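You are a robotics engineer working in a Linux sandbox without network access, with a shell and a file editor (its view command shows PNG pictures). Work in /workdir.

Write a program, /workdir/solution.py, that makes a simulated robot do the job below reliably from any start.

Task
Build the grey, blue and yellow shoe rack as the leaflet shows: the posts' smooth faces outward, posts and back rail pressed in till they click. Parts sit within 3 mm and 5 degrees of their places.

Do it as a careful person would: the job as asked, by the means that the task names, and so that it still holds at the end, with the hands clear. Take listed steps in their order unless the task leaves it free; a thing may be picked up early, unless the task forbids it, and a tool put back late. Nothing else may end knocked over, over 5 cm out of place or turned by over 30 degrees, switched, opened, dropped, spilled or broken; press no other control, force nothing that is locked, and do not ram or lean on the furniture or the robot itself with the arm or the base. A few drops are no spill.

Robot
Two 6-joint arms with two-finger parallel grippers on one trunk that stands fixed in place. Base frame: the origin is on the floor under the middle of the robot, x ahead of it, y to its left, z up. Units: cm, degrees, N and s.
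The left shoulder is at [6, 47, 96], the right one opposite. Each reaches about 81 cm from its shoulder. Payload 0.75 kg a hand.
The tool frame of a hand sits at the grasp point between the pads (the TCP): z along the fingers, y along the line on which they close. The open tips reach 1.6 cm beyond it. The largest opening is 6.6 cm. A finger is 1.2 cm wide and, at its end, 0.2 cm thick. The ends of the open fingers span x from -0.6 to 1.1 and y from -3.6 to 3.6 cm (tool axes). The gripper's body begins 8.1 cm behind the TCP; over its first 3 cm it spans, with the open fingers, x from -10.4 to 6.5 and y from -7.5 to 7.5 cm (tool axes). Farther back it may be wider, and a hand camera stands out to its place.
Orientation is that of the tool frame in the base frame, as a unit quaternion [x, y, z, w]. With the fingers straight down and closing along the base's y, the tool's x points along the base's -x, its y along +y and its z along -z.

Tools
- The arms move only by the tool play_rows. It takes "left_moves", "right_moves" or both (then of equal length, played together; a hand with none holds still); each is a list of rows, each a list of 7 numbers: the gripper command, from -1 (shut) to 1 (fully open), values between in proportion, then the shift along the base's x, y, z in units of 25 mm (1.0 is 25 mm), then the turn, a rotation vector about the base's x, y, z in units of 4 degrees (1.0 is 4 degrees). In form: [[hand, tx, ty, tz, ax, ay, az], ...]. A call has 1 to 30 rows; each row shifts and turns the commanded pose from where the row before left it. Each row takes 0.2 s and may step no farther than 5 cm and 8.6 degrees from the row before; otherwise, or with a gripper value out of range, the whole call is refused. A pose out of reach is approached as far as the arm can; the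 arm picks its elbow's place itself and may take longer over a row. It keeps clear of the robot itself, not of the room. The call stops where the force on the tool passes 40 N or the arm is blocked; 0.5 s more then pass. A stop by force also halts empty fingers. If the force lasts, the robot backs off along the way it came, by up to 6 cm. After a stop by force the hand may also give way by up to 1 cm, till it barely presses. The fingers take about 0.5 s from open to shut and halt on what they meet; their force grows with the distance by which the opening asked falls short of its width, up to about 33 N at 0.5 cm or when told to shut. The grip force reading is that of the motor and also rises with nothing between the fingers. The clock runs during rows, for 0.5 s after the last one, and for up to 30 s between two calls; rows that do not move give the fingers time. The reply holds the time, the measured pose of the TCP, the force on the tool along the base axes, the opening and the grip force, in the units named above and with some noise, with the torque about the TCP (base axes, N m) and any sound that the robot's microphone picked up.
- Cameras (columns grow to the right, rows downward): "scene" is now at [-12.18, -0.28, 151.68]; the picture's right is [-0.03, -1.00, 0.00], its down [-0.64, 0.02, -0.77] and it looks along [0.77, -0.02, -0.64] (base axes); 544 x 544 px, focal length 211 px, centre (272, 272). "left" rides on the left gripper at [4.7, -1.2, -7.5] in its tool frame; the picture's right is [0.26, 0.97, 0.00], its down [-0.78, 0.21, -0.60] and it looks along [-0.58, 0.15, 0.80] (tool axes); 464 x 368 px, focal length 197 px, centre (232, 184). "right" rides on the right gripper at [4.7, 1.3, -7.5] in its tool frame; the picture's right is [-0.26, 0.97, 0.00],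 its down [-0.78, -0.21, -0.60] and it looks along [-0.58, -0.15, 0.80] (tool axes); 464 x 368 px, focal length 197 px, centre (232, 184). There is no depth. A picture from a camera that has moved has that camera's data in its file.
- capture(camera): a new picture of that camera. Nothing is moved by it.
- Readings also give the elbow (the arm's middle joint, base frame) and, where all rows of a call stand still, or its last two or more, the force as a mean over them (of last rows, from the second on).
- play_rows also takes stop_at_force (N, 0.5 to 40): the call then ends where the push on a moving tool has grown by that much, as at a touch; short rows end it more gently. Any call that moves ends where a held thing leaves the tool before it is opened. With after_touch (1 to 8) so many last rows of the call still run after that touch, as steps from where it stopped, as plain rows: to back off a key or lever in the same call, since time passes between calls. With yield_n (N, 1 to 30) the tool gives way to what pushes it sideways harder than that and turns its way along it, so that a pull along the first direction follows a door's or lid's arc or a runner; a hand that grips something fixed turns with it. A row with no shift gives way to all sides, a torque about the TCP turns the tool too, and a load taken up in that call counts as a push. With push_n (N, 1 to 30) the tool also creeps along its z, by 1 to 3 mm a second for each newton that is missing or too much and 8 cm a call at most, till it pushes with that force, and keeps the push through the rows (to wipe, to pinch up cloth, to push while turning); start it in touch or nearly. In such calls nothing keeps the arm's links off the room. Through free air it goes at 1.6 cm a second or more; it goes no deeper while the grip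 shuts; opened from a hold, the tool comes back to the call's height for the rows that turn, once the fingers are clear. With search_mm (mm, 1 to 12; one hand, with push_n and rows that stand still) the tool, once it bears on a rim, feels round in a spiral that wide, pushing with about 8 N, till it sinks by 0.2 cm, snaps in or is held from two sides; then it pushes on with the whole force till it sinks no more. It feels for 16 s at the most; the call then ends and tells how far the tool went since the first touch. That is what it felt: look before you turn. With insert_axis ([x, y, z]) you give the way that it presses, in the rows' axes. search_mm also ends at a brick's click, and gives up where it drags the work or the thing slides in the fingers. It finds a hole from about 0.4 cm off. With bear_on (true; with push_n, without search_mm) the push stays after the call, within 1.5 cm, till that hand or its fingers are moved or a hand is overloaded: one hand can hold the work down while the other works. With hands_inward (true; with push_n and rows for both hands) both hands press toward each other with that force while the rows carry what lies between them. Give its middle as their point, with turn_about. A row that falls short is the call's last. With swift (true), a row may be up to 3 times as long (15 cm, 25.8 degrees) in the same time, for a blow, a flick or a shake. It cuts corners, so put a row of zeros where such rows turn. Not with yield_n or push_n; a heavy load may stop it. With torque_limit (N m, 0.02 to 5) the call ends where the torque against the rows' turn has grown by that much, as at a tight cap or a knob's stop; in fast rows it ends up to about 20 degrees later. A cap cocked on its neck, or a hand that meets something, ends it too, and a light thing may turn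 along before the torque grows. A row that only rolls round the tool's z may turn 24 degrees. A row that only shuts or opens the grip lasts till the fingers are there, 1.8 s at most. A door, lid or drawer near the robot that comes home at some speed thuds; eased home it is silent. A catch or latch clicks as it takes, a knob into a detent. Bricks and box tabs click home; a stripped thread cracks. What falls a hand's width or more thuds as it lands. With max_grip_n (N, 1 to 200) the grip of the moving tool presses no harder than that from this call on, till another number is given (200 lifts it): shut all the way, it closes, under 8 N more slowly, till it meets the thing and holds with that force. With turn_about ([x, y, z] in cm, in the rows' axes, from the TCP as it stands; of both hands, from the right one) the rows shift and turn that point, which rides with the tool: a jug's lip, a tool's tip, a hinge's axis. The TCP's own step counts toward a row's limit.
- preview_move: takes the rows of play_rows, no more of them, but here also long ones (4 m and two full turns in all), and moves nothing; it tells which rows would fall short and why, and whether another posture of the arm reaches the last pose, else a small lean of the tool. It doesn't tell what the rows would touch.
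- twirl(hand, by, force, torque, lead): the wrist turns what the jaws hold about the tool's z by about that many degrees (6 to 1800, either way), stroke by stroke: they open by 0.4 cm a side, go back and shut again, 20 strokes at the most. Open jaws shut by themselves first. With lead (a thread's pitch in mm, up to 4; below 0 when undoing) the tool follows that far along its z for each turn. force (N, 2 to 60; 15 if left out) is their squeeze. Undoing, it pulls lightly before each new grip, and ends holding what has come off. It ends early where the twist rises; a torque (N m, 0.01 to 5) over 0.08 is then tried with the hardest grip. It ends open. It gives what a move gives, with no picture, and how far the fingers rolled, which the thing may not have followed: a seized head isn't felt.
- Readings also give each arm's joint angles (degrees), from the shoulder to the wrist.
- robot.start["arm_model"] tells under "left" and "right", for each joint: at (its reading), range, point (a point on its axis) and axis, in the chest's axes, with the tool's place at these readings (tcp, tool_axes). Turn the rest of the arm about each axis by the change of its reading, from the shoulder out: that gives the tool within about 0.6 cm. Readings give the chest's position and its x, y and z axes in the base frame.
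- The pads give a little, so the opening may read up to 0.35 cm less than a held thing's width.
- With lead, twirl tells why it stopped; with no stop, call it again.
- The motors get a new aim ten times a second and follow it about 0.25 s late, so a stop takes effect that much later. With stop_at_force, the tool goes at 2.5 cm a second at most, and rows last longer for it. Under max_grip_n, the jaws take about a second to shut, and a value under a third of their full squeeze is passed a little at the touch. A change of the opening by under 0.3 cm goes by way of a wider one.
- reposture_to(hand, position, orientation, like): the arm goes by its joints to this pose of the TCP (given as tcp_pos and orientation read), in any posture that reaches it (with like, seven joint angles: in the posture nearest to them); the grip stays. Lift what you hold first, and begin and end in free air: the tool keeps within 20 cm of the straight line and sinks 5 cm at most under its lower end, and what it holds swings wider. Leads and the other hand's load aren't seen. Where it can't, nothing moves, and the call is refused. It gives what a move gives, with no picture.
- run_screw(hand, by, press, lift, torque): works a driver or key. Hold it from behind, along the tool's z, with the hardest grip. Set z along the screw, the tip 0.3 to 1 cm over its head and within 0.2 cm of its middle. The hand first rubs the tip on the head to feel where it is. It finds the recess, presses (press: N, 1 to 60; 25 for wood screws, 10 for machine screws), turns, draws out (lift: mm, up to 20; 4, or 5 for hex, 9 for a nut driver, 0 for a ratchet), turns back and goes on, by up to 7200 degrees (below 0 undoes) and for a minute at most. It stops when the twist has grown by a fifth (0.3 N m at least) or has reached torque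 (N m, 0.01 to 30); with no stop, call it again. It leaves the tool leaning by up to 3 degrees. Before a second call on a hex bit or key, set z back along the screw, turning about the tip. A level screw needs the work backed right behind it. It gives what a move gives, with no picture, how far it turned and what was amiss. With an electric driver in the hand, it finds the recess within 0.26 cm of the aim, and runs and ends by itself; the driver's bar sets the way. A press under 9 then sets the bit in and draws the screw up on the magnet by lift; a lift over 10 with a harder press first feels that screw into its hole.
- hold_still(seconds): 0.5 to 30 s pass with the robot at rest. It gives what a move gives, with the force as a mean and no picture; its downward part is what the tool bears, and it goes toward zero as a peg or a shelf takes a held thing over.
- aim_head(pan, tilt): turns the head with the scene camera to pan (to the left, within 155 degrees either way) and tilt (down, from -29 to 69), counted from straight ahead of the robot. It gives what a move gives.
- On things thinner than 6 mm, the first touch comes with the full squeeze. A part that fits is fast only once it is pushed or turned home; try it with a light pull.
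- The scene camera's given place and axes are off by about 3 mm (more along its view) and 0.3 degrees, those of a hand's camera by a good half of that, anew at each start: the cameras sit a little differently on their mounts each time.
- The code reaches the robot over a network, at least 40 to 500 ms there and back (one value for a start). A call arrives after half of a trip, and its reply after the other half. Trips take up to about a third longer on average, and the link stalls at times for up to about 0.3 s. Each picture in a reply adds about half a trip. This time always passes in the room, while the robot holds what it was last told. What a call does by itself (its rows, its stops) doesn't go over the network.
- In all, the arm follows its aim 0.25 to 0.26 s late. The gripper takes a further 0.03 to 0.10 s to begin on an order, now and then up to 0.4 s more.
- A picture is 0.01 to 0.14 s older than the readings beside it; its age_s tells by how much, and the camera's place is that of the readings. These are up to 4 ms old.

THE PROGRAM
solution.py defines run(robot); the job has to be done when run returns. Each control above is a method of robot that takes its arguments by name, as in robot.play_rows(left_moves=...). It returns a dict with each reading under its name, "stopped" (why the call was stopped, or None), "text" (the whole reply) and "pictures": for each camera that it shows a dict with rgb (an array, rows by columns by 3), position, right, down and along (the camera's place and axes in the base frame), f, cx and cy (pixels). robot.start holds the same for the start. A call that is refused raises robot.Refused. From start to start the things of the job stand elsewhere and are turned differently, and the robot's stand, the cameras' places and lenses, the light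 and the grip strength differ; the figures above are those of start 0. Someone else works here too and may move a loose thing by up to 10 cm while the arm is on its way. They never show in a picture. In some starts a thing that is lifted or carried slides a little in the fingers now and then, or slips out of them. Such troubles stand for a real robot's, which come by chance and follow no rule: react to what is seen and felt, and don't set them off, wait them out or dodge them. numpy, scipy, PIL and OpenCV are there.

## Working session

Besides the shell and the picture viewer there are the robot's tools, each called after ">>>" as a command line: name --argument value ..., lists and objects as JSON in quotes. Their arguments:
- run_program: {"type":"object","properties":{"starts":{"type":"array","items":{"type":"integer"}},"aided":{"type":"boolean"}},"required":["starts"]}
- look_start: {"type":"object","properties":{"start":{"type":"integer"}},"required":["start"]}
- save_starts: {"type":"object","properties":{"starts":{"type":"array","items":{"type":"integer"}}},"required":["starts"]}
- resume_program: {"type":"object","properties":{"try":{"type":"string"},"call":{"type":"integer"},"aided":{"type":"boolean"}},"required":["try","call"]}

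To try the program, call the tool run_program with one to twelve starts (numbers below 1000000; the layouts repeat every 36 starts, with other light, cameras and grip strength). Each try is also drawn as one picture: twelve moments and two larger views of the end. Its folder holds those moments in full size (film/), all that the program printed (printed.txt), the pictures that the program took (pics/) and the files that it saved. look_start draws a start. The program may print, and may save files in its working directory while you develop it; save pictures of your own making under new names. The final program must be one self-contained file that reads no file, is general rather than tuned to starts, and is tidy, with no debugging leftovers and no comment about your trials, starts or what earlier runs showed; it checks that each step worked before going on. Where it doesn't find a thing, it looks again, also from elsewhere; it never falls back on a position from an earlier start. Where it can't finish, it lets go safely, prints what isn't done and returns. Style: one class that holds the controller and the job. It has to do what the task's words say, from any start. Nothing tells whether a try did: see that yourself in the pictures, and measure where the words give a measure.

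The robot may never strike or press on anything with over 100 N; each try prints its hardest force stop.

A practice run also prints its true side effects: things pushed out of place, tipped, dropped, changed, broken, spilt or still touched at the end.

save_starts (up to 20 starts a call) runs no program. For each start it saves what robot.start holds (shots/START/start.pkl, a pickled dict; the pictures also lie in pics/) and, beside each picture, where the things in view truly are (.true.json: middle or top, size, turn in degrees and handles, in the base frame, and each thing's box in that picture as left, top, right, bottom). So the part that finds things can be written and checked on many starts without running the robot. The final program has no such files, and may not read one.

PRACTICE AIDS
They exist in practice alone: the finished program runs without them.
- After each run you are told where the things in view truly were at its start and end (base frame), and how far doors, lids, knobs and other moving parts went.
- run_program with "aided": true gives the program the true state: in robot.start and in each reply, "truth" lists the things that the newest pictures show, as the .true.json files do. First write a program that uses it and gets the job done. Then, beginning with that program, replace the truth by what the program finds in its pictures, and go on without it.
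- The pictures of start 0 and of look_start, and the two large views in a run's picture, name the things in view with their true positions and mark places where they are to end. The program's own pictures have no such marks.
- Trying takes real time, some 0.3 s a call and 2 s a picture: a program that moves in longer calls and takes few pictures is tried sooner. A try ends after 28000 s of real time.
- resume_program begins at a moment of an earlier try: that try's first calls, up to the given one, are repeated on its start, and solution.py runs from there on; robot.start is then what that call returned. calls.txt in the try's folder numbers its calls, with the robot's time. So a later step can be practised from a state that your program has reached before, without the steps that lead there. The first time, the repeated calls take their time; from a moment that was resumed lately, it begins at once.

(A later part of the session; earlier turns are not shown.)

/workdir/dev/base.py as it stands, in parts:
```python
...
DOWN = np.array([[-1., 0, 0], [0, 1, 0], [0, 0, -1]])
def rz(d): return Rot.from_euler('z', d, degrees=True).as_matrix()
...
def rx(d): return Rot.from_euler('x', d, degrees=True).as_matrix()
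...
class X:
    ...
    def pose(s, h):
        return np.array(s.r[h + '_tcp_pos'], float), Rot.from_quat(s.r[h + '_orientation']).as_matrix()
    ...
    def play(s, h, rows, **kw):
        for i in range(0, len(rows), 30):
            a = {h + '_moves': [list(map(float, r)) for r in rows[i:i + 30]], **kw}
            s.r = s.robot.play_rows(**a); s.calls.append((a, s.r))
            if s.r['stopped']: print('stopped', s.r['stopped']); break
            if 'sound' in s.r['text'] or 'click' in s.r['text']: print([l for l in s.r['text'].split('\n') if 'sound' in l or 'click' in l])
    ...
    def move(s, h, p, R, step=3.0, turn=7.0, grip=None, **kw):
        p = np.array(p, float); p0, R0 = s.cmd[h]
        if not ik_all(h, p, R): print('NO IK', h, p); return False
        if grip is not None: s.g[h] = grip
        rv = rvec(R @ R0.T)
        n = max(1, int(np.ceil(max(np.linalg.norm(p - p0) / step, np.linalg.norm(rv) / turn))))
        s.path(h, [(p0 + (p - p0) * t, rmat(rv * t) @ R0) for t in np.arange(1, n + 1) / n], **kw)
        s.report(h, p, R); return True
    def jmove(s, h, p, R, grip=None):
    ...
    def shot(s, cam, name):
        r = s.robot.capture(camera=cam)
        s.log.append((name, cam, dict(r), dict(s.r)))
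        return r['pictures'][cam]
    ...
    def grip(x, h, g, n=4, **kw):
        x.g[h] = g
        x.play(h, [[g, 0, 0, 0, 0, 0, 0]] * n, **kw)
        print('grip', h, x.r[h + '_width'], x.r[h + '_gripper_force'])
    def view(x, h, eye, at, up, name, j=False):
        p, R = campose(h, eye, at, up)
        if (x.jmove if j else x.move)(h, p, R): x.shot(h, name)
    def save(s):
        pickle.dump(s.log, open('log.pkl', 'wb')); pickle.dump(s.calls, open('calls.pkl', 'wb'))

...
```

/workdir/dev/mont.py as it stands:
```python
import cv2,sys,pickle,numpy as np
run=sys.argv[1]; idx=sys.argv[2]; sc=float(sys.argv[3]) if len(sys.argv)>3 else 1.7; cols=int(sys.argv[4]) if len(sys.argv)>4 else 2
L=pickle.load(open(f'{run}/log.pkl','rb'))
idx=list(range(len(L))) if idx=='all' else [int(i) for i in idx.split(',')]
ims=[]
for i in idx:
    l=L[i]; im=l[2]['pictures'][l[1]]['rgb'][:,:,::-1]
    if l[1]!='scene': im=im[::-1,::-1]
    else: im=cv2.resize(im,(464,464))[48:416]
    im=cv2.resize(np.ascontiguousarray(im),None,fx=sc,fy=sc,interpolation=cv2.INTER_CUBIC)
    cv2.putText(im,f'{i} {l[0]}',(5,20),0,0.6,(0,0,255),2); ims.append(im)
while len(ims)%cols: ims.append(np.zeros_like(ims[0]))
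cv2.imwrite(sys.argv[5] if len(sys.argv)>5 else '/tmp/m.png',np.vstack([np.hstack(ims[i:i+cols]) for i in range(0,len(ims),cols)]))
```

>>> run_program --starts '[3]'

```text
start 3: the program ran to its end; ended at 62 s after 54 calls; force stops 1, the hardest at 40 N; side effects: gr post0 right is still touched; picture: runs/008_start3/film.png
truly, at the start (base frame, cm): grey rack shelf middle [45.0, -10.0, 75.7], turned 84.0 degrees; grey corner post middle [34.1, -32.2, 83.1], turned -89.0 degrees; grey corner post middle [34.3, -41.2, 83.1], turned -89.0 degrees; grey side post middle [34.1, 9.6, 83.1], turned -89.0 degrees; grey side post middle [33.9, 18.6, 83.1], turned -89.0 degrees; blue rack shelf middle [40.2, 28.9, 88.0], turned 1.0 degrees; blue corner post middle [45.1, -32.0, 83.1], turned -89.0 degrees; blue corner post middle [45.3, -41.0, 83.1], turned -89.0 degrees; blue side post middle [45.1, 9.9, 83.1], turned -89.0 degrees; blue side post middle [44.9, 18.9, 83.1], turned -89.0 degrees; yellow rack shelf middle [42.1, -52.1, 88.0], turned 1.0 degrees; yellow back rail middle [55.9, -37.8, 77.9], turned -89.0 degrees; rack parts board middle [45.1, -11.5, 76.9], turned -89.0 degrees; green football shirt middle [39.6, 44.7, 77.0], its own corners (two of the hem, then the upper outer ends) [[36.1, 45.8, 74.1], [37.1, 51.6, 74.2], [35.2, 47.9, 76.3], [43.1, 44.7, 74.1]], the middle of its top edge [43.0, 51.1, 74.2], 21% lying open
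truly, at the end (base frame, cm): grey rack shelf middle [45.0, -10.0, 75.7], turned 84.0 degrees; grey corner post middle [34.1, -32.2, 83.1], turned -89.0 degrees; grey corner post middle [34.3, -41.2, 83.1], turned -89.0 degrees; grey side post middle [28.1, 21.3, 104.8], turned -147.0 degrees; grey side post middle [34.0, 18.0, 83.1], turned -89.0 degrees; blue rack shelf middle [40.2, 28.9, 88.0], turned 1.0 degrees; blue corner post middle [45.1, -32.0, 83.1], turned -89.0 degrees; blue corner post middle [45.3, -41.0, 83.1], turned -89.0 degrees; blue side post middle [45.1, 9.9, 83.1], turned -89.0 degrees; blue side post middle [44.9, 18.9, 83.1], turned -89.0 degrees; yellow rack shelf middle [42.1, -52.1, 88.0], turned 1.0 degrees; yellow back rail middle [55.9, -37.8, 77.9], turned -89.0 degrees; green football shirt middle [39.6, 44.7, 77.0], its own corners (two of the hem, then the upper outer ends) [[36.1, 45.8, 74.1], [37.1, 51.6, 74.2], [35.2, 47.9, 76.3], [43.1, 44.7, 74.1]], the middle of its top edge [43.0, 51.1, 74.2], 21% lying open; rack parts board middle [45.1, -11.5, 76.9], turned -89.0 degrees
1.8  21.7  57.2   0.6 103.2 142.8]
right to [ 25.    0.  101.4] err [ 1.42 -2.83  2.88] [-0.   0.4 -1.4] F [-1.7, -6.8, -1.1] J [ 58.8  -1.8 111.   40.1  24.8 -64.2]
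right to [25.6  3.5 95.4] err [ 1.49 -2.99  3.01] [-0.1  0.6 -1.5] F [-3.3, -5.5, 1.6] J [ 60.7   8.3 110.4  56.2  17.2 -80.4]
right to [ 24.5  -3.  101.4] err [ 1.5  -2.03  2.84] [ 0.2  0.3 -0.8] F [4.8, 5.9, -0.2] J [ 57.2  -5.5 115.4  44.   25.5 -69.3]
left to [ 26.   6. 108.] err [ 1.49  0.87 -0.79] [  0.8   2.  -11.5] F [3.8, -8.0, 3.1] J [ 61.3  21.8  57.7   1.2 102.4 175. ]
right to [ 25.    0.  101.4] err [ 1.64 -2.73  2.91] [-0.   0.3 -1.2] F [-1.5, -6.1, -0.9] J [ 58.6  -1.4 110.6  40.4  25.  -64.6]
right to [25.6  3.5 95.4] err [ 1.44 -2.86  2.89] [ 0.   0.7 -1.5] F [-3.3, -5.7, 1.3] J [ 60.8   8.5 110.3  56.7  16.9 -80.8]
right to [ 24.5  -3.  101.4] err [ 1.48 -2.    2.85] [ 0.1  0.4 -0.9] F [2.9, 5.7, -1.5] J [ 57.4  -5.4 115.3  43.6  25.4 -68.8]
left to [ 26.   6. 108.] err [ 1.49  0.98 -0.83] [  0.2   2.4 -56.3] F [-0.7, 1.8, -0.9] J [ 61.3  21.7  57.8   1.1 102.5 175. ]
right to [ 25.    0.  101.4] err [ 1.58 -2.79  3.06] [-0.   0.4 -1.4] F [-1.5, -6.2, -1.6] J [ 58.6  -1.7 110.6  39.9  25.2 -64.1]
right to [25.6  3.5 95.4] err [ 1.48 -2.82  3.07] [-0.1  0.5 -1.5] F [-3.2, -5.7, 2.2] J [ 60.7   8.5 110.   55.5  17.2 -79.7]
right to [ 24.5  -3.  101.4] err [ 1.32 -1.8   3.06] [ 0.2  0.3 -0.9] F [3.5, 5.1, -1.4] J [ 57.8  -5.4 114.9  42.7  25.4 -67.6]
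right to [ 30. -25. 112.] err [ 1.35 -2.16  3.31] [-1.9 -0.5 -0.1] F [-3.7, -3.0, -5.3] J [ 39.2  -4.   76.7  -2.  108.2  38.7]
left to [ 34.    9.6 108. ] err [ 1.27  0.94 -0.57] [  1.5   0.7 -55.8] F [-6.6, 6.5, -3.7] J [ 51.7  24.7  52.6  -1.1 104.   -4.4]
left to [34.1  9.6 92. ] err [1.18 1.03 0.12] [  1.2   0.  -56.3] F [0.4, -1.0, 3.6] J [51.6 25.1 81.6 -1.1 73.9 -4.4]
left to [ 26.  20. 112.] err [ 1.6   0.78 -1.04] [  1.8   1.4 -56. ] F [-1.4, -0.3, -3.6] J [ 51.2  -1.8  82.7  -1.1 101.   -5.1]
right to [ 34.9 -33.   98. ] err [ 1.39 -2.02  3.88] [-0.4 -1.2 -1.1] F [1.6, 0.5, 2.7] J [ 22.1  -6.3 105.2  -0.8  80.3 -21.7]
right to [ 34.9 -33.   89.5] err [ 1.43 -1.97  4.03] [-0.2 -1.2 -0.7] F [1.0, -0.1, 2.6] J [ 22.   -1.6 116.6  -0.8  64.  -22. ]
grip right 0.0 16.8
right to [ 34.9 -33.   94. ] err [ 1.12 -2.21  2.95] [-1.1  0.2 -1. ] F [-0.2, 1.4, -4.1] J [ 22.   -3.7 112.   -1.   72.4 -21.9]
right to [ 34.9 -33.  108. ] err [ 1.39 -2.13  3.33] [-0.6 -0.6 -1. ] F [-7.0, -1.5, -3.9] J [ 21.9  -5.9  86.6  -0.9  99.1 -22.3]
```

```bash
cd /workdir; cat dev/base.py dev/e4.py > solution.py
```

```text
(no output)
```

>>> run_program --starts '[3]' --aided true

```text
start 3: the program ran to its end; ended at 54 s after 53 calls; force stops 1, the hardest at 43 N; side effects: gr post0 back right is still touched; picture: runs/009_start3/film.png
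truly, at the start (base frame, cm): grey rack shelf middle [45.0, -10.0, 75.7], turned 84.0 degrees; grey corner post middle [34.1, -32.2, 83.1], turned -89.0 degrees; grey corner post middle [34.3, -41.2, 83.1], turned -89.0 degrees; grey side post middle [34.1, 9.6, 83.1], turned -89.0 degrees; grey side post middle [33.9, 18.6, 83.1], turned -89.0 degrees; blue rack shelf middle [40.2, 28.9, 88.0], turned 1.0 degrees; blue corner post middle [45.1, -32.0, 83.1], turned -89.0 degrees; blue corner post middle [45.3, -41.0, 83.1], turned -89.0 degrees; blue side post middle [45.1, 9.9, 83.1], turned -89.0 degrees; blue side post middle [44.9, 18.9, 83.1], turned -89.0 degrees; yellow rack shelf middle [42.1, -52.1, 88.0], turned 1.0 degrees; yellow back rail middle [55.9, -37.8, 77.9], turned -89.0 degrees; rack parts board middle [45.1, -11.5, 76.9], turned -89.0 degrees; green football shirt middle [39.6, 44.7, 77.0], its own corners (two of the hem, then the upper outer ends) [[36.1, 45.8, 74.1], [37.1, 51.6, 74.2], [35.2, 47.9, 76.3], [43.1, 44.7, 74.1]], the middle of its top edge [43.0, 51.1, 74.2], 21% lying open
truly, at the end (base frame, cm): grey rack shelf middle [45.0, -10.0, 75.7], turned 84.0 degrees; grey corner post middle [24.4, -6.6, 107.1], turned -171.0 degrees; grey corner post middle [34.3, -41.2, 83.1], turned -89.0 degrees; grey side post middle [34.1, 9.6, 83.1], turned -89.0 degrees; grey side post middle [33.9, 18.6, 83.1], turned -89.0 degrees; blue rack shelf middle [40.2, 28.9, 88.0], turned 1.0 degrees; blue corner post middle [45.1, -32.0, 83.1], turned -89.0 degrees; blue corner post middle [45.3, -41.0, 83.1], turned -89.0 degrees; blue side post middle [45.1, 9.9, 83.1], turned -89.0 degrees; blue side post middle [44.9, 18.9, 83.1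], turned -89.0 degrees; yellow rack shelf middle [42.1, -52.1, 88.0], turned 1.0 degrees; yellow back rail middle [55.9, -37.8, 77.9], turned -89.0 degrees; rack parts board middle [45.1, -11.5, 76.9], turned -89.0 degrees
0.  101.4] err [ 3.32  4.59 10.33] [-5.9  1.1  6. ] F [-3.2, 5.9, -2.5] J [ 55.2  -7.7 106.2  36.3  29.6 -55.6]
left to [25.5 -3.  95.4] err [ 3.55  4.43 11.15] [-6.8  0.7  6.1] F [0.8, -0.3, 3.8] J [ 57.3  -0.2 108.3  49.1  20.3 -69. ]
left to [ 24.5   3.  101.4] err [ 3.44  3.82 10.42] [-6.2  0.9  5.7] F [4.4, -6.8, 1.4] J [ 53.3 -11.6 110.2  39.7  30.5 -59.9]
right to [ 26.  -6. 108.] err [-0.09 -0.81 -2.03] [-0.3  4.3  2.3] F [5.3, 10.9, 3.8] J [62.  20.  62.8  3.8 99.5 50.2]
left to [ 25.   -0.  101.4] err [ 3.32  4.41 10.23] [-5.9  1.1  6. ] F [-3.3, 6.7, -2.9] J [ 55.4  -7.5 106.1  36.2  29.3 -55.5]
left to [25.5 -3.  95.4] err [ 3.57  4.26 11.15] [-6.6  0.7  6.1] F [1.1, -1.1, 2.6] J [ 57.4   0.1 107.9  48.7  20.3 -68.6]
left to [ 24.5   3.  101.4] err [ 3.61  3.68 10.39] [-6.2  0.9  5.7] F [4.3, -5.8, 1.3] J [ 53.2 -11.1 109.8  39.8  30.6 -60. ]
right to [ 26.  -6. 108.] err [ 0.32 -0.91 -2.07] [1.6 2.1 1.4] F [6.0, 10.3, 3.1] J [61.9 18.1 65.7  2.8 95.8 95.7]
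left to [ 25.   -0.  101.4] err [ 3.52  4.55 10.25] [-5.8  1.1  6. ] F [-2.5, 5.9, -3.8] J [ 55.   -7.5 106.   36.8  29.6 -56.2]
left to [25.5 -3.  95.4] err [ 3.51  4.31 11.07] [-6.7  0.8  6.1] F [1.8, -0.8, 3.2] J [ 57.4   0.  108.2  49.2  20.1 -69.1]
left to [ 24.5   3.  101.4] err [ 3.52  3.8  10.43] [-6.3  1.   5.7] F [3.2, -5.9, 1.1] J [ 53.3 -11.4 110.   39.7  30.6 -59.8]
right to [ 26.  -6. 108.] err [ 0.29 -1.   -2.  ] [ 1.9 -0.4  1.7] F [6.1, 8.6, 3.7] J [ 62.8  16.7  67.7   0.6  93.7 141.1]
left to [ 25.   -0.  101.4] err [ 3.42  4.41 10.4 ] [-5.9  1.2  5.9] F [-2.5, 6.8, -3.7] J [ 55.3  -7.4 105.6  36.1  29.7 -55.3]
left to [25.5 -3.  95.4] err [ 3.58  4.36 11.12] [-6.7  0.8  6.1] F [0.5, -1.2, 4.3] J [ 57.3  -0.1 108.2  49.   20.3 -69. ]
left to [ 24.5   3.  101.4] err [ 3.39  3.91 10.65] [-6.2  0.9  5.6] F [4.4, -6.2, 1.0] J [ 53.3 -11.8 110.   39.3  30.8 -59.4]
left to [ 23.4   8.9 107.4] err [3.42 3.71 9.96] [-5.7  1.6  5.7] F [-0.8, -0.3, -6.2] J [ 47.1 -21.5 108.2  35.8  44.4 -55.2]
right to [ 26.  -6. 108.] err [-0.24 -1.15 -1.39] [1.5 3.  1.3] F [-5.7, -6.7, -4.2] J [62.1 17.6 65.3  3.4 97.3 81.2]
right to [ 26. -12. 106.] err [-0.29 -1.02 -0.87] [ 2.5 -0.6  2.1] F [0.0, 0.9, 3.7] J [ 31.2   2.  133.7 105.5  78.6 -18.9]
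left to [ 23.    5.3 105.4] err [ 3.43  4.43 10.99] [-6.5  0.8  5.9] F [1.2, 2.3, 1.6] J [ 52.2 -18.5 108.   33.   38.  -51.9]
left to [ 23.    5.1 106.4] err [ 3.54  4.39 10.56] [-6.2 -1.3  6. ] F [-2.6, 6.7, -6.1] J [ 56.1  -9.2  88.1  12.4  63.4 -34.4]
```

```bash
cd /workdir; grep -n -B2 -A1 stopped runs/008_start3/printed.txt runs/009_start3/printed.txt | cut -c1-260; cat > dev/crop.py <<'EOF'
import cv2,sys,pickle,numpy as np
# run, list of idx:x0:y0:w:h (in rotated 180 coords), scale
run=sys.argv[1]; sc=float(sys.argv[3]); cols=int(sys.argv[4])
L=pickle.load(open(f'{run}/log.pkl','rb'))
ims=[]
for spec in sys.argv[2].split(','):
    i,x0,y0,w,h=map(int,spec.split(':'))
    l=L[i]; im=l[2]['pictures'][l[1]]['rgb'][:,:,::-1]
    if l[1]!='scene': im=im[::-1,::-1]
    im=(255*(im[y0:y0+h,x0:x0+w]/255.)**0.7).astype(np.uint8)
    im=cv2.resize(np.ascontiguousarray(im),None,fx=sc,fy=sc,interpolation=cv2.INTER_CUBIC)
    cv2.putText(im,f'{i} {l[0]}',(5,20),0,0.6,(0,0,255),2); ims.append(im)
while len(ims)%cols: ims.append(np.zeros_like(ims[0]))
cv2.imwrite(sys.argv[5] if len(sys.argv)>5 else '/tmp/m.png',np.vstack([np.hstack(ims[i:i+cols]) for i in range(0,len(ims),cols)]))
EOF
python3 dev/mont.py runs/009_start3 1,2,4,5,7,10,13,16,20 1.1 3 /tmp/m.png
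```

```text
runs/008_start3/printed.txt-7-left to [ 26.   6. 108.] err [ 0.09 -0.3  -0.37] [0.4 0.2 0.1] F [5.7, -10.5, 3.3] J [ 64.   21.8  56.7   0.  101.9  54.1]
runs/008_start3/printed.txt-8-right to [ 25.    0.  101.4] err [ 1.2  -0.77  0.36] [ 0.3  1.4 -1.3] F [-1.7, -13.2, 3.7] J [ 60.5   3.  110.4  46.1  21.1 -69.1]
runs/008_start3/printed.txt:9:stopped stopped in row 3 (right hand): the force on the tool passed its limit at 40 N (the readings are from after the stop); the commanded pose is now the measured one
runs/008_start3/printed.txt-10-right to [25.6  3.5 95.4] err [ 1.27 -2.32  2.35] [-0.5  0.8 -0.8] F [4.4, 4.8, -3.2] J [ 61.2   9.8 109.5  56.4  17.1 -80.9]
--
runs/009_start3/printed.txt-7-right to [ 26.  -6. 108.] err [-0.2  -0.21 -0.28] [-0.6  1.7 -0.4] F [-3.9, -8.3, -5.5] J [ 63.6  21.   57.9   1.3 102.4 -35.8]
runs/009_start3/printed.txt-8-left to [ 25.   -0.  101.4] err [3.54 1.51 4.73] [-5.6  1.2  5.6] F [2.1, 25.7, 23.0] J [ 57.7  -0.3 108.6  47.   21.  -66.9]
runs/009_start3/printed.txt:9:stopped stopped in row 2 (left hand): the force on the tool passed its limit at 43 N (the readings are from after the stop) (hand on the other arm); the commanded pose is now the measured one
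runs/009_start3/printed.txt-10-left to [25.5 -3.  95.4] err [ 3.67  4.25 10.03] [-5.7  1.2  6.2] F [2.6, -2.2, -2.0] J [ 57.3   1.  108.5  49.9  20.  -69.8]
```

View /tmp/m.png

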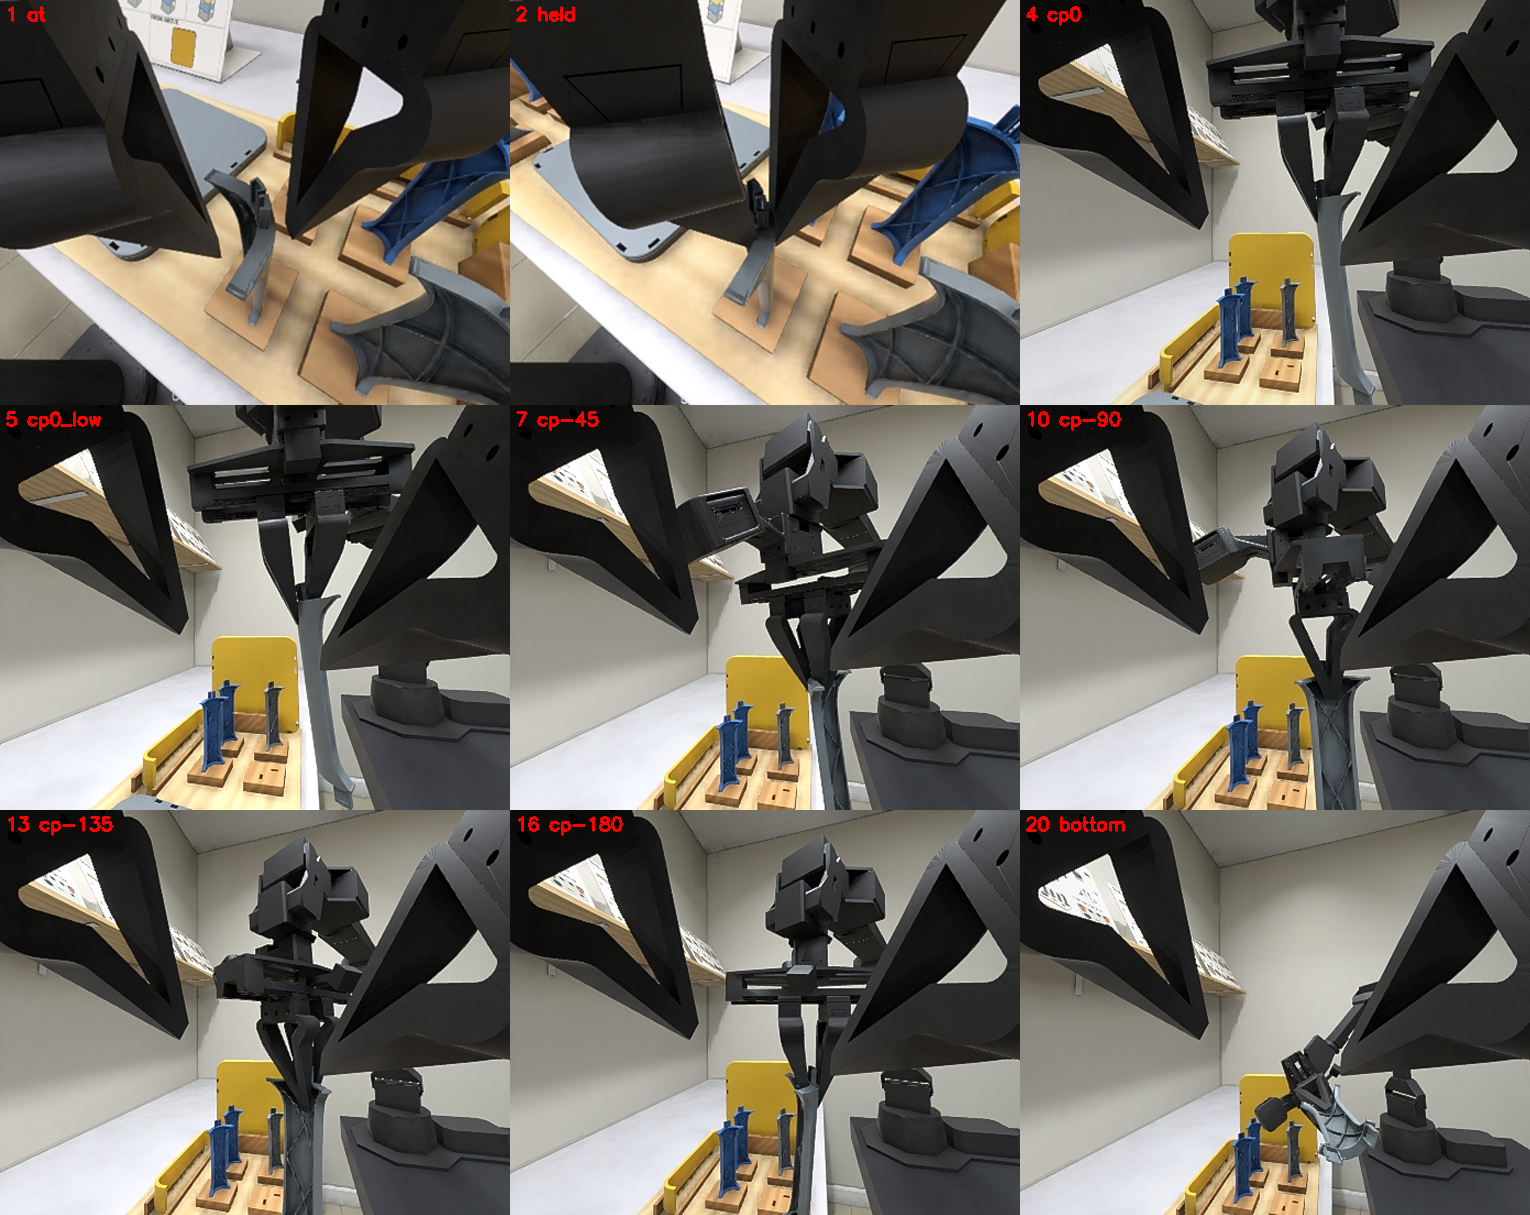

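```bash
cd /workdir; python3 - <<'EOF'
s=open('dev/base.py').read()
s=s.replace("""if s.r['stopped']: print('stopped', s.r['stopped']); break""","""if s.r['stopped']: print('stopped', s.r['stopped']); s.cmd[h] = s.pose(h); break""")
open('dev/base.py','w').write(s)
EOF
cat > dev/e4.py <<'EOF'
def study(x, h, tag):
    o = 'left' if h == 'right' else 'right'
    sg = 1 if h == 'right' else -1
    T = np.array([40, -6 * sg, 108.]); u = np.array([0, sg, 0.]); c = T + 6.3 * u
    H = rx(90 * sg) @ DOWN
    x.jmove(h, T, H)
    d = np.array([1, 0, 0.])
    for roll in (0, 45, 90, 135, 180, 225):
        R = H @ rz(roll * sg)
        x.move(h, T, R)
        x.view(o, c - 17 * d, c, u, tag + '%d' % roll, j=True)
        x.view(o, c - 10.5 * d + 6 * u, c + 6 * u, u, tag + '%d_low' % roll)
        x.view(o, c - 18 * d + 2 * u, c + 2 * u, u, tag + '%d_far' % roll)
    x.move(h, T, H @ rz(90 * sg))
    e = T + 14 * u
    x.view(o, e + 12 * u - 8 * d, e, (0, 0, 1), tag + 'bottom', j=True)
    x.view(o, e + 11 * u, e, (0, 0, 1), tag + 'bottom', j=True)
    x.move(h, T, H)
    x.shot(o, tag + 'bottom')
def run(robot):
    x = X(robot)
    if robot.start['left_tcp_pos'][1] < 9.5:
        R = rz(45) @ DOWN
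        x.move('left', [20, 25, 112], DOWN)
        x.move('right', [34.9, -33.0, 100], R, grip=0.0)
        x.move('right', [34.9, -33.0, 89.0], R)
        x.grip('right', -1)
        x.move('right', [34.9, -33.0, 94], R, step=1)
        x.move('right', [34.9, -33.0, 110], R)
        x.move('right', [34.9, -20, 110], DOWN)
        study(x, 'right', 'cp')
    else:
        x.move('right', [20, -25, 112], DOWN)
        x.move('left', [35, 24.4, 100], DOWN, grip=0.0)
        x.move('left', [35, 24.4, 89], DOWN)
        x.grip('left', -1)
        x.move('left', [35, 24.4, 94], DOWN, step=1)
        x.move('left', [35, 20, 110], DOWN)
        study(x, 'left', 'sp')
    x.save()
EOF
cat dev/base.py dev/e4.py > solution.py; python3 -c "
import pickle
for s in (3,5): print(pickle.load(open(f'shots/{s}/start.pkl','rb'))['left_tcp_pos'])"
cat > dev/fake.py <<'EOF'
"""kinematic dry run: catches IK / branch trouble before using the simulator"""
import sys,pickle,numpy as np
src=open('solution.py').read(); G={}; exec(src,G)
Rot=G['Rot']
class Fake:
    def __init__(s,n):
        s.start=pickle.load(open(f'shots/{n}/start.pkl','rb')); s.r=dict(s.start)
    def play_rows(s,**k):
        for h in ('left','right'):
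            for row in k.get(h+'_moves',[]):
                p=np.array(s.r[h+'_tcp_pos'])+2.5*np.array(row[1:4]); R=G['rmat'](4*np.array(row[4:]))@Rot.from_quat(s.r[h+'_orientation']).as_matrix()
                q0=np.delete(np.array(s.r[h+'_joint angles']),2); sol=G['ik_all'](h,p,R)
                if not sol: print('!!! path no ik',h,p); continue
                q=min(sol,key=lambda q:np.abs(q-q0).sum())
                if np.abs(q-q0).max()>40: print('!!! jump',h,q0,q)
                s.r[h+'_tcp_pos']=p; s.r[h+'_orientation']=Rot.from_matrix(R).as_quat(); s.r[h+'_joint angles']=np.insert(q,2,0)
        return dict(s.r)
    def capture(s,camera): return {'pictures':s.start['pictures'],'truth':[]}
G['X'].save=lambda s:None
G['run'](Fake(int(sys.argv[1])))
EOF
for s in 3 5; do python3 dev/fake.py $s | grep -E '!!!|NO IK'; done
```

```text
[34.12, 8.92, 100.59]
[42.83, 31.73, 104.29]
!!! jump right [ 31.73  16.19 104.14 107.34  63.01 171.19] [ 31.73  16.19 104.14 -72.66 -63.01  -2.38]
!!! jump right [  31.73   16.19  104.14  -72.66  -63.01 -172.99] [ 31.73  16.19 104.14 107.34  63.01   0.09]
!!! jump left [ 31.73  16.19 104.14 107.34  63.01 171.19] [ 31.73  16.19 104.14 -72.66 -63.01  -2.38]
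!!! jump left [  31.73   16.19  104.14  -72.66  -63.01 -172.99] [ 31.73  16.19 104.14 107.34  63.01   0.09]
```

```bash
cd /workdir; sed -i 's/for roll in (0, 45, 90, 135, 180, 225):/for roll in (90, 45, 0, -45, -90, -135, -180):/; s/x.move(h, T, H @ rz(90 \* sg))/x.move(h, T, H @ rz(-90 * sg))/' dev/e4.py; cat dev/base.py dev/e4.py > solution.py; for s in 3 5; do python3 dev/fake.py $s | grep -E '!!!|NO IK'; done
```

```text
!!! jump right [  31.73   16.19  104.14  107.34   63.01 -169.52] [ 31.73  16.19 104.14 -72.66 -63.01   4.05]
!!! jump left [  31.73   16.19  104.14  107.34   63.01 -169.52] [ 31.73  16.19 104.14 -72.66 -63.01   4.05]
```

>>> run_program --starts '[3,5]' --aided true

```text
start 3: the program ran to its end; ended at 71 s after 64 calls; force stops 0; side effects: gr post0 back right is still touched; picture: runs/010_start3/film.png
truly, at the start (base frame, cm): grey rack shelf middle [45.0, -10.0, 75.7], turned 84.0 degrees; grey corner post middle [34.1, -32.2, 83.1], turned -89.0 degrees; grey corner post middle [34.3, -41.2, 83.1], turned -89.0 degrees; grey side post middle [34.1, 9.6, 83.1], turned -89.0 degrees; grey side post middle [33.9, 18.6, 83.1], turned -89.0 degrees; blue rack shelf middle [40.2, 28.9, 88.0], turned 1.0 degrees; blue corner post middle [45.1, -32.0, 83.1], turned -89.0 degrees; blue corner post middle [45.3, -41.0, 83.1], turned -89.0 degrees; blue side post middle [45.1, 9.9, 83.1], turned -89.0 degrees; blue side post middle [44.9, 18.9, 83.1], turned -89.0 degrees; yellow rack shelf middle [42.1, -52.1, 88.0], turned 1.0 degrees; yellow back rail middle [55.9, -37.8, 77.9], turned -89.0 degrees; rack parts board middle [45.1, -11.5, 76.9], turned -89.0 degrees; green football shirt middle [39.6, 44.7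, 77.0], its own corners (two of the hem, then the upper outer ends) [[36.1, 45.8, 74.1], [37.1, 51.6, 74.2], [35.2, 47.9, 76.3], [43.1, 44.7, 74.1]], the middle of its top edge [43.0, 51.1, 74.2], 21% lying open
truly, at the end (base frame, cm): grey rack shelf middle [45.0, -10.0, 75.7], turned 84.0 degrees; grey corner post middle [40.9, 0.8, 108.2], turned 178.0 degrees; grey corner post middle [34.3, -41.2, 83.1], turned -89.0 degrees; grey side post middle [34.1, 9.6, 83.1], turned -89.0 degrees; grey side post middle [33.9, 18.6, 83.1], turned -89.0 degrees; blue rack shelf middle [40.2, 28.9, 88.0], turned 1.0 degrees; blue corner post middle [45.1, -32.0, 83.1], turned -89.0 degrees; blue corner post middle [45.3, -41.0, 83.1], turned -89.0 degrees; blue side post middle [45.1, 9.9, 83.1], turned -89.0 degrees; blue side post middle [44.9, 18.9, 83.1], turned -89.0 degrees; yellow rack shelf middle [42.1, -52.1, 88.0], turned 1.0 degrees; yellow back rail middle [55.9, -37.8, 77.9], turned -89.0 degrees; rack parts board middle [45.1, -11.5, 76.9], turned -89.0 degrees
] J [ 32.1  16.5 104.6 107.8  63.3 -78.8]
left to [ 31.9  -0.3 108. ] err [-0.35  0.04 -0.19] [ 0.4 -0.5  0.1] F [-2.6, 6.6, -0.9] J [ 74.8  10.9 112.5  54.8 -48.7  31.5]
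left to [ 38.4   5.7 108. ] err [ 0.14 -0.31 -0.63] [ 0.7 -0.2  0.6] F [3.6, -8.5, -1.9] J [ 61.1   7.2 118.5  38.8 -42.   43.9]
left to [ 30.9   1.7 108. ] err [ 0.13  0.15 -0.04] [ 0.5 -0.4  0.2] F [-0.5, 8.2, 0.4] J [ 74.8   7.2 117.3  54.4 -49.4  32.4]
right to [ 40.  -6. 108.] err [-0.29  0.17 -0.28] [-0.1  1.7  1.1] F [-3.9, -2.1, 0.7] J [  31.9   16.7  103.8  106.7   63.8 -122.7]
left to [ 31.9  -0.3 108. ] err [-0.26  0.03 -0.  ] [ 0.4 -0.4  0. ] F [-1.9, 7.4, 0.2] J [ 74.7  10.8 112.3  55.  -48.5  31.2]
left to [ 38.4   5.7 108. ] err [ 0.26 -0.5  -0.56] [ 0.7 -0.2  0.6] F [2.9, -7.7, -2.7] J [ 61.1   7.5 117.9  39.1 -41.8  43.5]
left to [ 30.9   1.7 108. ] err [ 0.27 -0.01  0.08] [ 0.5 -0.4  0.2] F [-0.9, 8.0, -0.4] J [ 74.6   7.4 116.7  54.4 -49.1  32.2]
right to [ 40.  -6. 108.] err [-0.29  0.18 -0.53] [-1.3  2.   1.4] F [-4.7, -1.9, -1.7] J [  31.8   16.8  103.4  105.2   63.4 -166.5]
left to [ 31.9  -0.3 108. ] err [-0.24  0.09  0.03] [ 0.3 -0.5 -0. ] F [-2.7, 6.8, 0.3] J [ 74.6  10.6 112.4  55.  -48.4  31.2]
left to [ 38.4   5.7 108. ] err [ 0.26 -0.27 -0.44] [ 0.7 -0.2  0.6] F [3.9, -7.5, -2.4] J [ 60.9   7.  118.3  38.8 -41.6  43.7]
left to [ 30.9   1.7 108. ] err [ 0.24  0.27 -0.04] [ 0.5 -0.4  0.2] F [-1.1, 6.8, -0.9] J [ 74.6   7.1 117.4  54.2 -49.2  32.6]
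right to [ 40.  -6. 108.] err [-0.25  0.24 -0.42] [-2.4 37.5  1.2] F [-4.3, -2.3, -0.3] J [  31.7   16.8  102.8  104.1   63.3 -174.8]
left to [ 31.9  -0.3 108. ] err [-0.25  0.19 -0.  ] [ 0.4 -0.5  0.1] F [-3.2, 7.1, 0.3] J [ 74.6  10.5 112.6  54.9 -48.5  31.2]
left to [ 38.4   5.7 108. ] err [ 0.12 -0.34 -0.53] [ 0.7 -0.2  0.6] F [3.0, -7.2, -2.5] J [ 61.1   7.1 118.4  39.1 -41.8  43.6]
left to [ 30.9   1.7 108. ] err [ 0.05  0.24 -0.09] [ 0.5 -0.4  0.2] F [-1.5, 7.2, 0.2] J [ 74.9   7.1 117.6  54.3 -49.5  32.6]
right to [ 40.  -6. 108.] err [0.07 0.15 0.15] [ 0.3 35.5  1. ] F [1.3, 0.7, 1.7] J [ 31.6  16.8 103.2 107.   64.  -88.6]
left to [ 37.   12.6 107.4] err [-2.34 -7.99 -0.22] [-28.7  16.2  16.8] F [-1.8, -2.1, -5.3] J [ 56.1  -1.9 114.7  20.4  -1.   -1.6]
left to [ 40.   10.1 107.4] err [-5.4  -5.42 -0.16] [-23.2  24.4  49.4] F [-2.3, -1.0, -5.5] J [ 56.   -2.1 114.6  19.8  -0.5  -1.2]
right to [ 40.  -6. 108.] err [ 0.53 -0.03 -0.83] [-0.1 36.6 -1.8] F [3.4, 1.4, -4.3] J [ 31.7  16.7 104.7 108.4  61.7   0.6]

start 5: the program ran to its end; ended at 68 s after 63 calls; force stops 0; side effects: gr post0 right is still touched; picture: runs/010_start5/film.png
truly, at the start (base frame, cm): grey rack shelf middle [45.5, 4.9, 75.7], turned -85.0 degrees; grey corner post middle [33.9, -17.4, 83.1], turned -90.0 degrees; grey corner post middle [33.9, -26.4, 83.1], turned -90.0 degrees; grey side post middle [35.0, 24.4, 83.1], turned -90.0 degrees; grey side post middle [35.0, 33.4, 83.1], turned -90.0 degrees; blue rack shelf middle [41.5, 43.5, 88.0], turned 0.0 degrees; blue corner post middle [44.9, -17.4, 83.1], turned -90.0 degrees; blue corner post middle [43.9, -33.3, 82.9], turned -128.0 degrees; blue side post middle [46.0, 24.4, 83.1],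 turned -90.0 degrees; blue side post middle [46.0, 33.4, 83.1], turned -90.0 degrees; yellow rack shelf middle [41.5, -37.5, 88.0], turned 0.0 degrees; yellow back rail middle [61.7, -30.2, 76.7], turned 89.0 degrees; rack parts board middle [45.5, 3.0, 76.9], turned -90.0 degrees; green football shirt middle [39.6, 59.7, 77.0], its own corners (two of the hem, then the upper outer ends) [[36.1, 60.8, 74.1], [37.1, 66.6, 74.2], [35.2, 62.9, 76.3], [43.1, 59.7, 74.1]], the middle of its top edge [43.0, 66.0, 74.2], 21% lying open; shoe rack leaflet middle [78.3, 28.9, 87.3], turned -90.0 degrees
truly, at the end (base frame, cm): grey rack shelf middle [45.5, 4.9, 75.7], turned -85.0 degrees; grey corner post middle [33.9, -17.4, 83.1], turned -90.0 degrees; grey corner post middle [33.9, -26.4, 83.1], turned -90.0 degrees; grey side post middle [41.6, 0.0, 107.8], turned 3.0 degrees; grey side post middle [35.0, 33.4, 83.1], turned -90.0 degrees; blue rack shelf middle [41.5, 43.5, 88.0], turned 0.0 degrees; blue corner post middle [44.9, -17.4, 83.1], turned -90.0 degrees; blue corner post middle [43.9, -33.3, 82.9], turned -128.0 degrees; blue side post middle [46.0, 24.4, 83.1], turned -90.0 degrees; blue side post middle [46.0, 33.4, 83.1], turned -90.0 degrees; yellow rack shelf middle [41.5, -37.5, 88.0], turned 0.0 degrees; yellow back rail middle [61.7, -30.2, 76.7], turned 89.0 degrees; rack parts board middle [45.5, 3.0, 76.9], turned -90.0 degrees
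16.3 104.5 108.   63.  -79.2]
right to [ 31.9   0.3 108. ] err [-0.28  0.08 -0.17] [-0.3 -0.3 -0.2] F [-2.3, -6.3, 0.1] J [ 74.8  11.1 112.   55.3 -48.7  31.2]
right to [ 38.4  -5.7 108. ] err [ 0.14  0.53 -0.61] [-0.7  0.1 -0.7] F [2.6, 7.3, -2.3] J [ 61.3   7.4 117.9  39.7 -41.8  43.3]
right to [ 30.9  -1.7 108. ] err [ 0.11 -0.08 -0.05] [-0.4 -0.2 -0.3] F [-1.2, -6.9, -0.3] J [ 74.9   7.4 117.1  54.6 -49.5  32.4]
left to [ 40.   6. 108.] err [-0.32 -0.21 -0.42] [-0.   1.5 -0.8] F [-3.6, 1.8, -0.5] J [  32.    16.7  104.2  107.3   63.6 -123.6]
right to [ 31.9   0.3 108. ] err [-0.22 -0.05 -0.13] [-0.3 -0.3 -0.2] F [-2.8, -6.2, -0.4] J [ 74.7  10.9 112.4  55.1 -48.6  31.4]
right to [ 38.4  -5.7 108. ] err [ 0.07  0.43 -0.46] [-0.5  0.  -0.7] F [3.7, 6.7, -2.3] J [ 61.4   7.1 118.1  39.7 -41.7  43.2]
right to [ 30.9  -1.7 108. ] err [ 0.11 -0.13 -0.14] [-0.4 -0.2 -0.3] F [-1.2, -7.6, 0.2] J [ 74.9   7.4 117.2  54.5 -49.6  32.6]
left to [ 40.   6. 108.] err [-0.28 -0.11 -0.3 ] [ 0.5  1.4 -1.7] F [-8.3, 2.6, 0.5] J [  31.7   16.8  103.5  105.8   64.  -167.4]
right to [ 31.9   0.3 108. ] err [-0.22 -0.06 -0.12] [-0.2 -0.3 -0.3] F [-2.5, -6.2, 0.0] J [ 74.7  10.9 112.3  55.1 -48.6  31.4]
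right to [ 38.4  -5.7 108. ] err [-0.2   0.71 -0.6 ] [-0.8 -0.1 -0.1] F [2.9, 7.8, -2.1] J [ 61.6   7.3 118.2  38.9 -41.7  43.7]
right to [ 30.9  -1.7 108. ] err [ 0.26  0.1  -0.09] [-0.4 -0.2 -0.3] F [-0.9, -5.9, 0.7] J [ 74.8   7.8 116.6  54.6 -49.3  32.4]
left to [ 40.   6. 108.] err [-0.26 -0.12 -0.38] [ 1.7 38.1 -1.5] F [-5.4, 2.1, -0.1] J [  31.6   16.8  103.2  105.    63.9 -175.1]
right to [ 31.9   0.3 108. ] err [-0.19  0.1  -0.05] [-0.3 -0.3 -0.2] F [-2.8, -6.8, -0.6] J [ 74.7  11.1 111.9  55.3 -48.5  31.1]
right to [ 38.4  -5.7 108. ] err [ 0.1   0.55 -0.7 ] [-0.7  0.1 -0.7] F [3.3, 7.6, -2.7] J [ 61.4   7.5 118.   39.6 -42.   43.4]
right to [ 30.9  -1.7 108. ] err [ 0.   -0.06 -0.09] [-0.4 -0.2 -0.3] F [-1.1, -6.0, 0.6] J [ 75.1   7.4 117.1  54.8 -49.6  32.3]
left to [ 40.   6. 108.] err [ 0.28 -0.04 -0.28] [-0.5 37.2  0.1] F [1.4, -0.8, -0.3] J [ 31.6  16.9 104.  107.9  63.4 -88. ]
right to [ 37.  -12.6 107.4] err [-1.57  7.54  0.12] [ 28.9  15.5 -17.4] F [0.2, 0.8, -5.6] J [ 55.1  -2.  114.3  16.5  -0.8   1.8]
right to [ 40.  -10.1 107.4] err [-4.63  5.02  0.17] [ 23.9  24.  -50.1] F [0.1, 0.7, -2.5] J [ 55.1  -2.1 114.3  15.6  -0.8   2.8]
left to [ 40.   6. 108.] err [ 0.52  0.01 -0.88] [ 0.8 37.8  2.1] F [6.6, -2.9, -3.5] J [ 31.8  16.4 104.6 107.5  61.    2.5]
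```

```bash
cd /workdir; ls runs; python3 dev/crop.py runs/010_start3 0:112:0:240:368,3:112:0:240:368,6:112:0:240:368,9:112:0:240:368,12:112:0:240:368,15:112:0:240:368,18:112:0:240:368,21:112:0:240:368 1.8 4 /tmp/m.png
```

```text
003_start3
004_start5
005_start5
006_start3
007_start3
008_start3
009_start3
010_start3
010_start5
```

View /tmp/m.png

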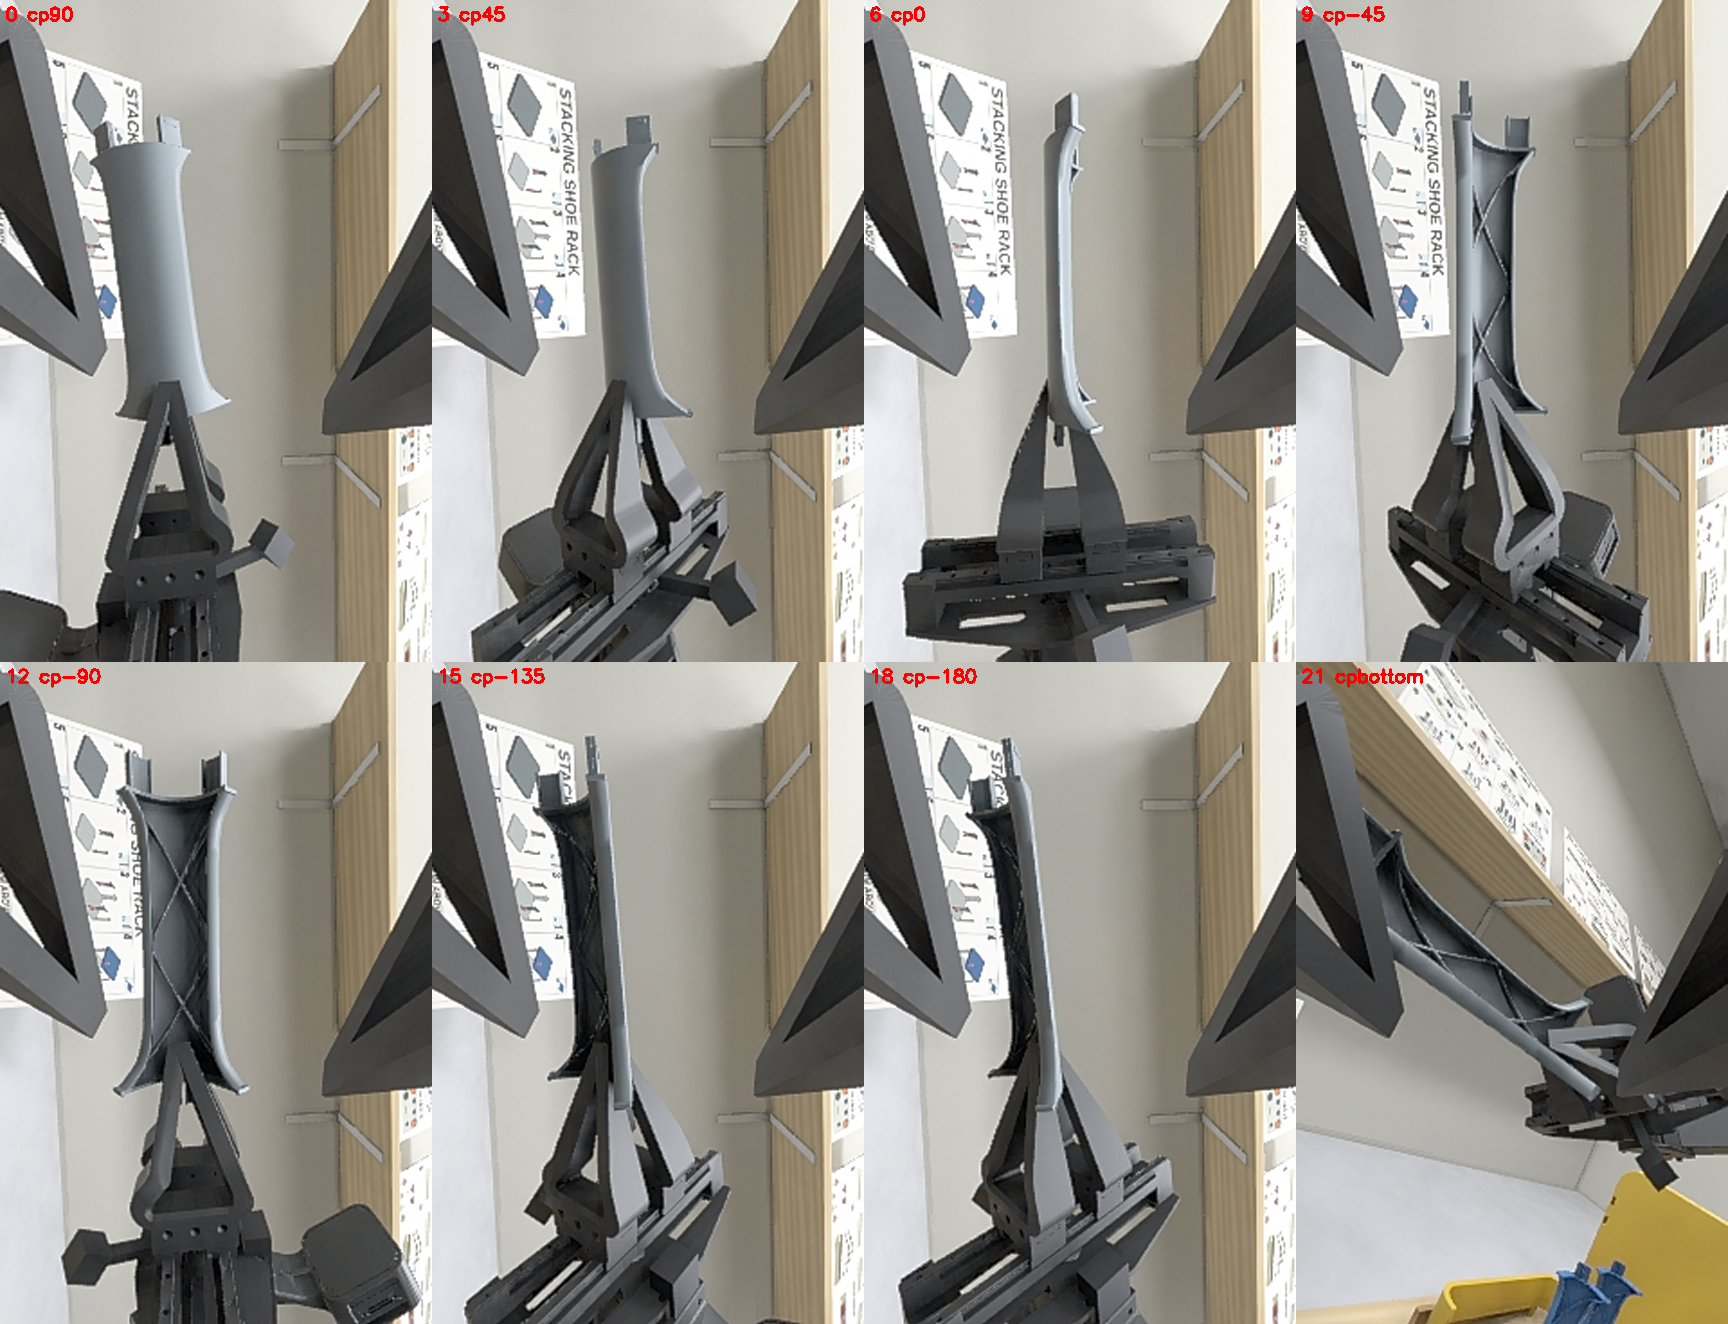

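```bash
cd /workdir; python3 dev/crop.py runs/010_start5 0:132:0:200:300,6:132:0:200:300,9:132:0:200:300,12:132:0:200:300 2.2 4 /tmp/a.png;  python3 dev/crop.py runs/010_start5 1:160:100:146:110,7:160:100:146:110,10:160:100:146:110,13:160:100:146:110 3.01 4 /tmp/b.png; python3 dev/crop.py runs/010_start3 1:160:100:146:110,7:160:100:146:110,10:160:100:146:110,13:160:100:146:110 3.01 4 /tmp/c.png; python3 -c "
import cv2,numpy as np
I=[cv2.imread('/tmp/%s.png'%k) for k in 'abc'];w=min(i.shape[1] for i in I)
cv2.imwrite('/tmp/m.png',np.vstack([i[:,:w] for i in I]))
import pickle
C=pickle.load(open('runs/010_start5/calls.pkl','rb'))
print(C[-3][1]['text'])
"
```

```text
time_s: 63.5
left_tcp_pos: [40.26, 5.96, 107.69]
left_orientation: [-0.312, -0.632, 0.635, -0.316]
left_ft_force: [0.2, -1.2, -0.2]
left_wrist_torque: [-0.07, -0.08, -0.04]
left_width: 0.64
left_gripper_force: 25.6
left_joint angles: [31.6, 16.9, 0.0, 104.0, 107.8, 63.4, -87.9]
left_elbow: [18.38, 39.6, 122.95]
right_tcp_pos: [35.41, -5.06, 107.52]
right_orientation: [-0.259, 0.785, 0.335, 0.453]
right_ft_force: [0.2, 0.8, -5.6]
right_wrist_torque: [0.07, -0.1, -0.03]
right_width: 6.61
right_gripper_force: 0.0
right_joint angles: [55.1, -2.0, 0.0, 114.3, 16.5, -0.8, 1.8]
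right_elbow: [8.69, -42.8, 126.38]
right hand out of reach, approached as far as the arm can: row 10 (row 10: the arm can't take that pose from this posture; short by 1.1 cm and 7.0 degrees)
right joints allow a turn about the tool's z of: [210.0, -260.0]
chest position: [-0.01, 0.0, 96.01]
chest axes: [[1.0, 0.0, 0.0], [0.0, 1.0, 0.0], [0.0, 0.0, 1.0]]
head pan, tilt: [2.8, 42.8]
```

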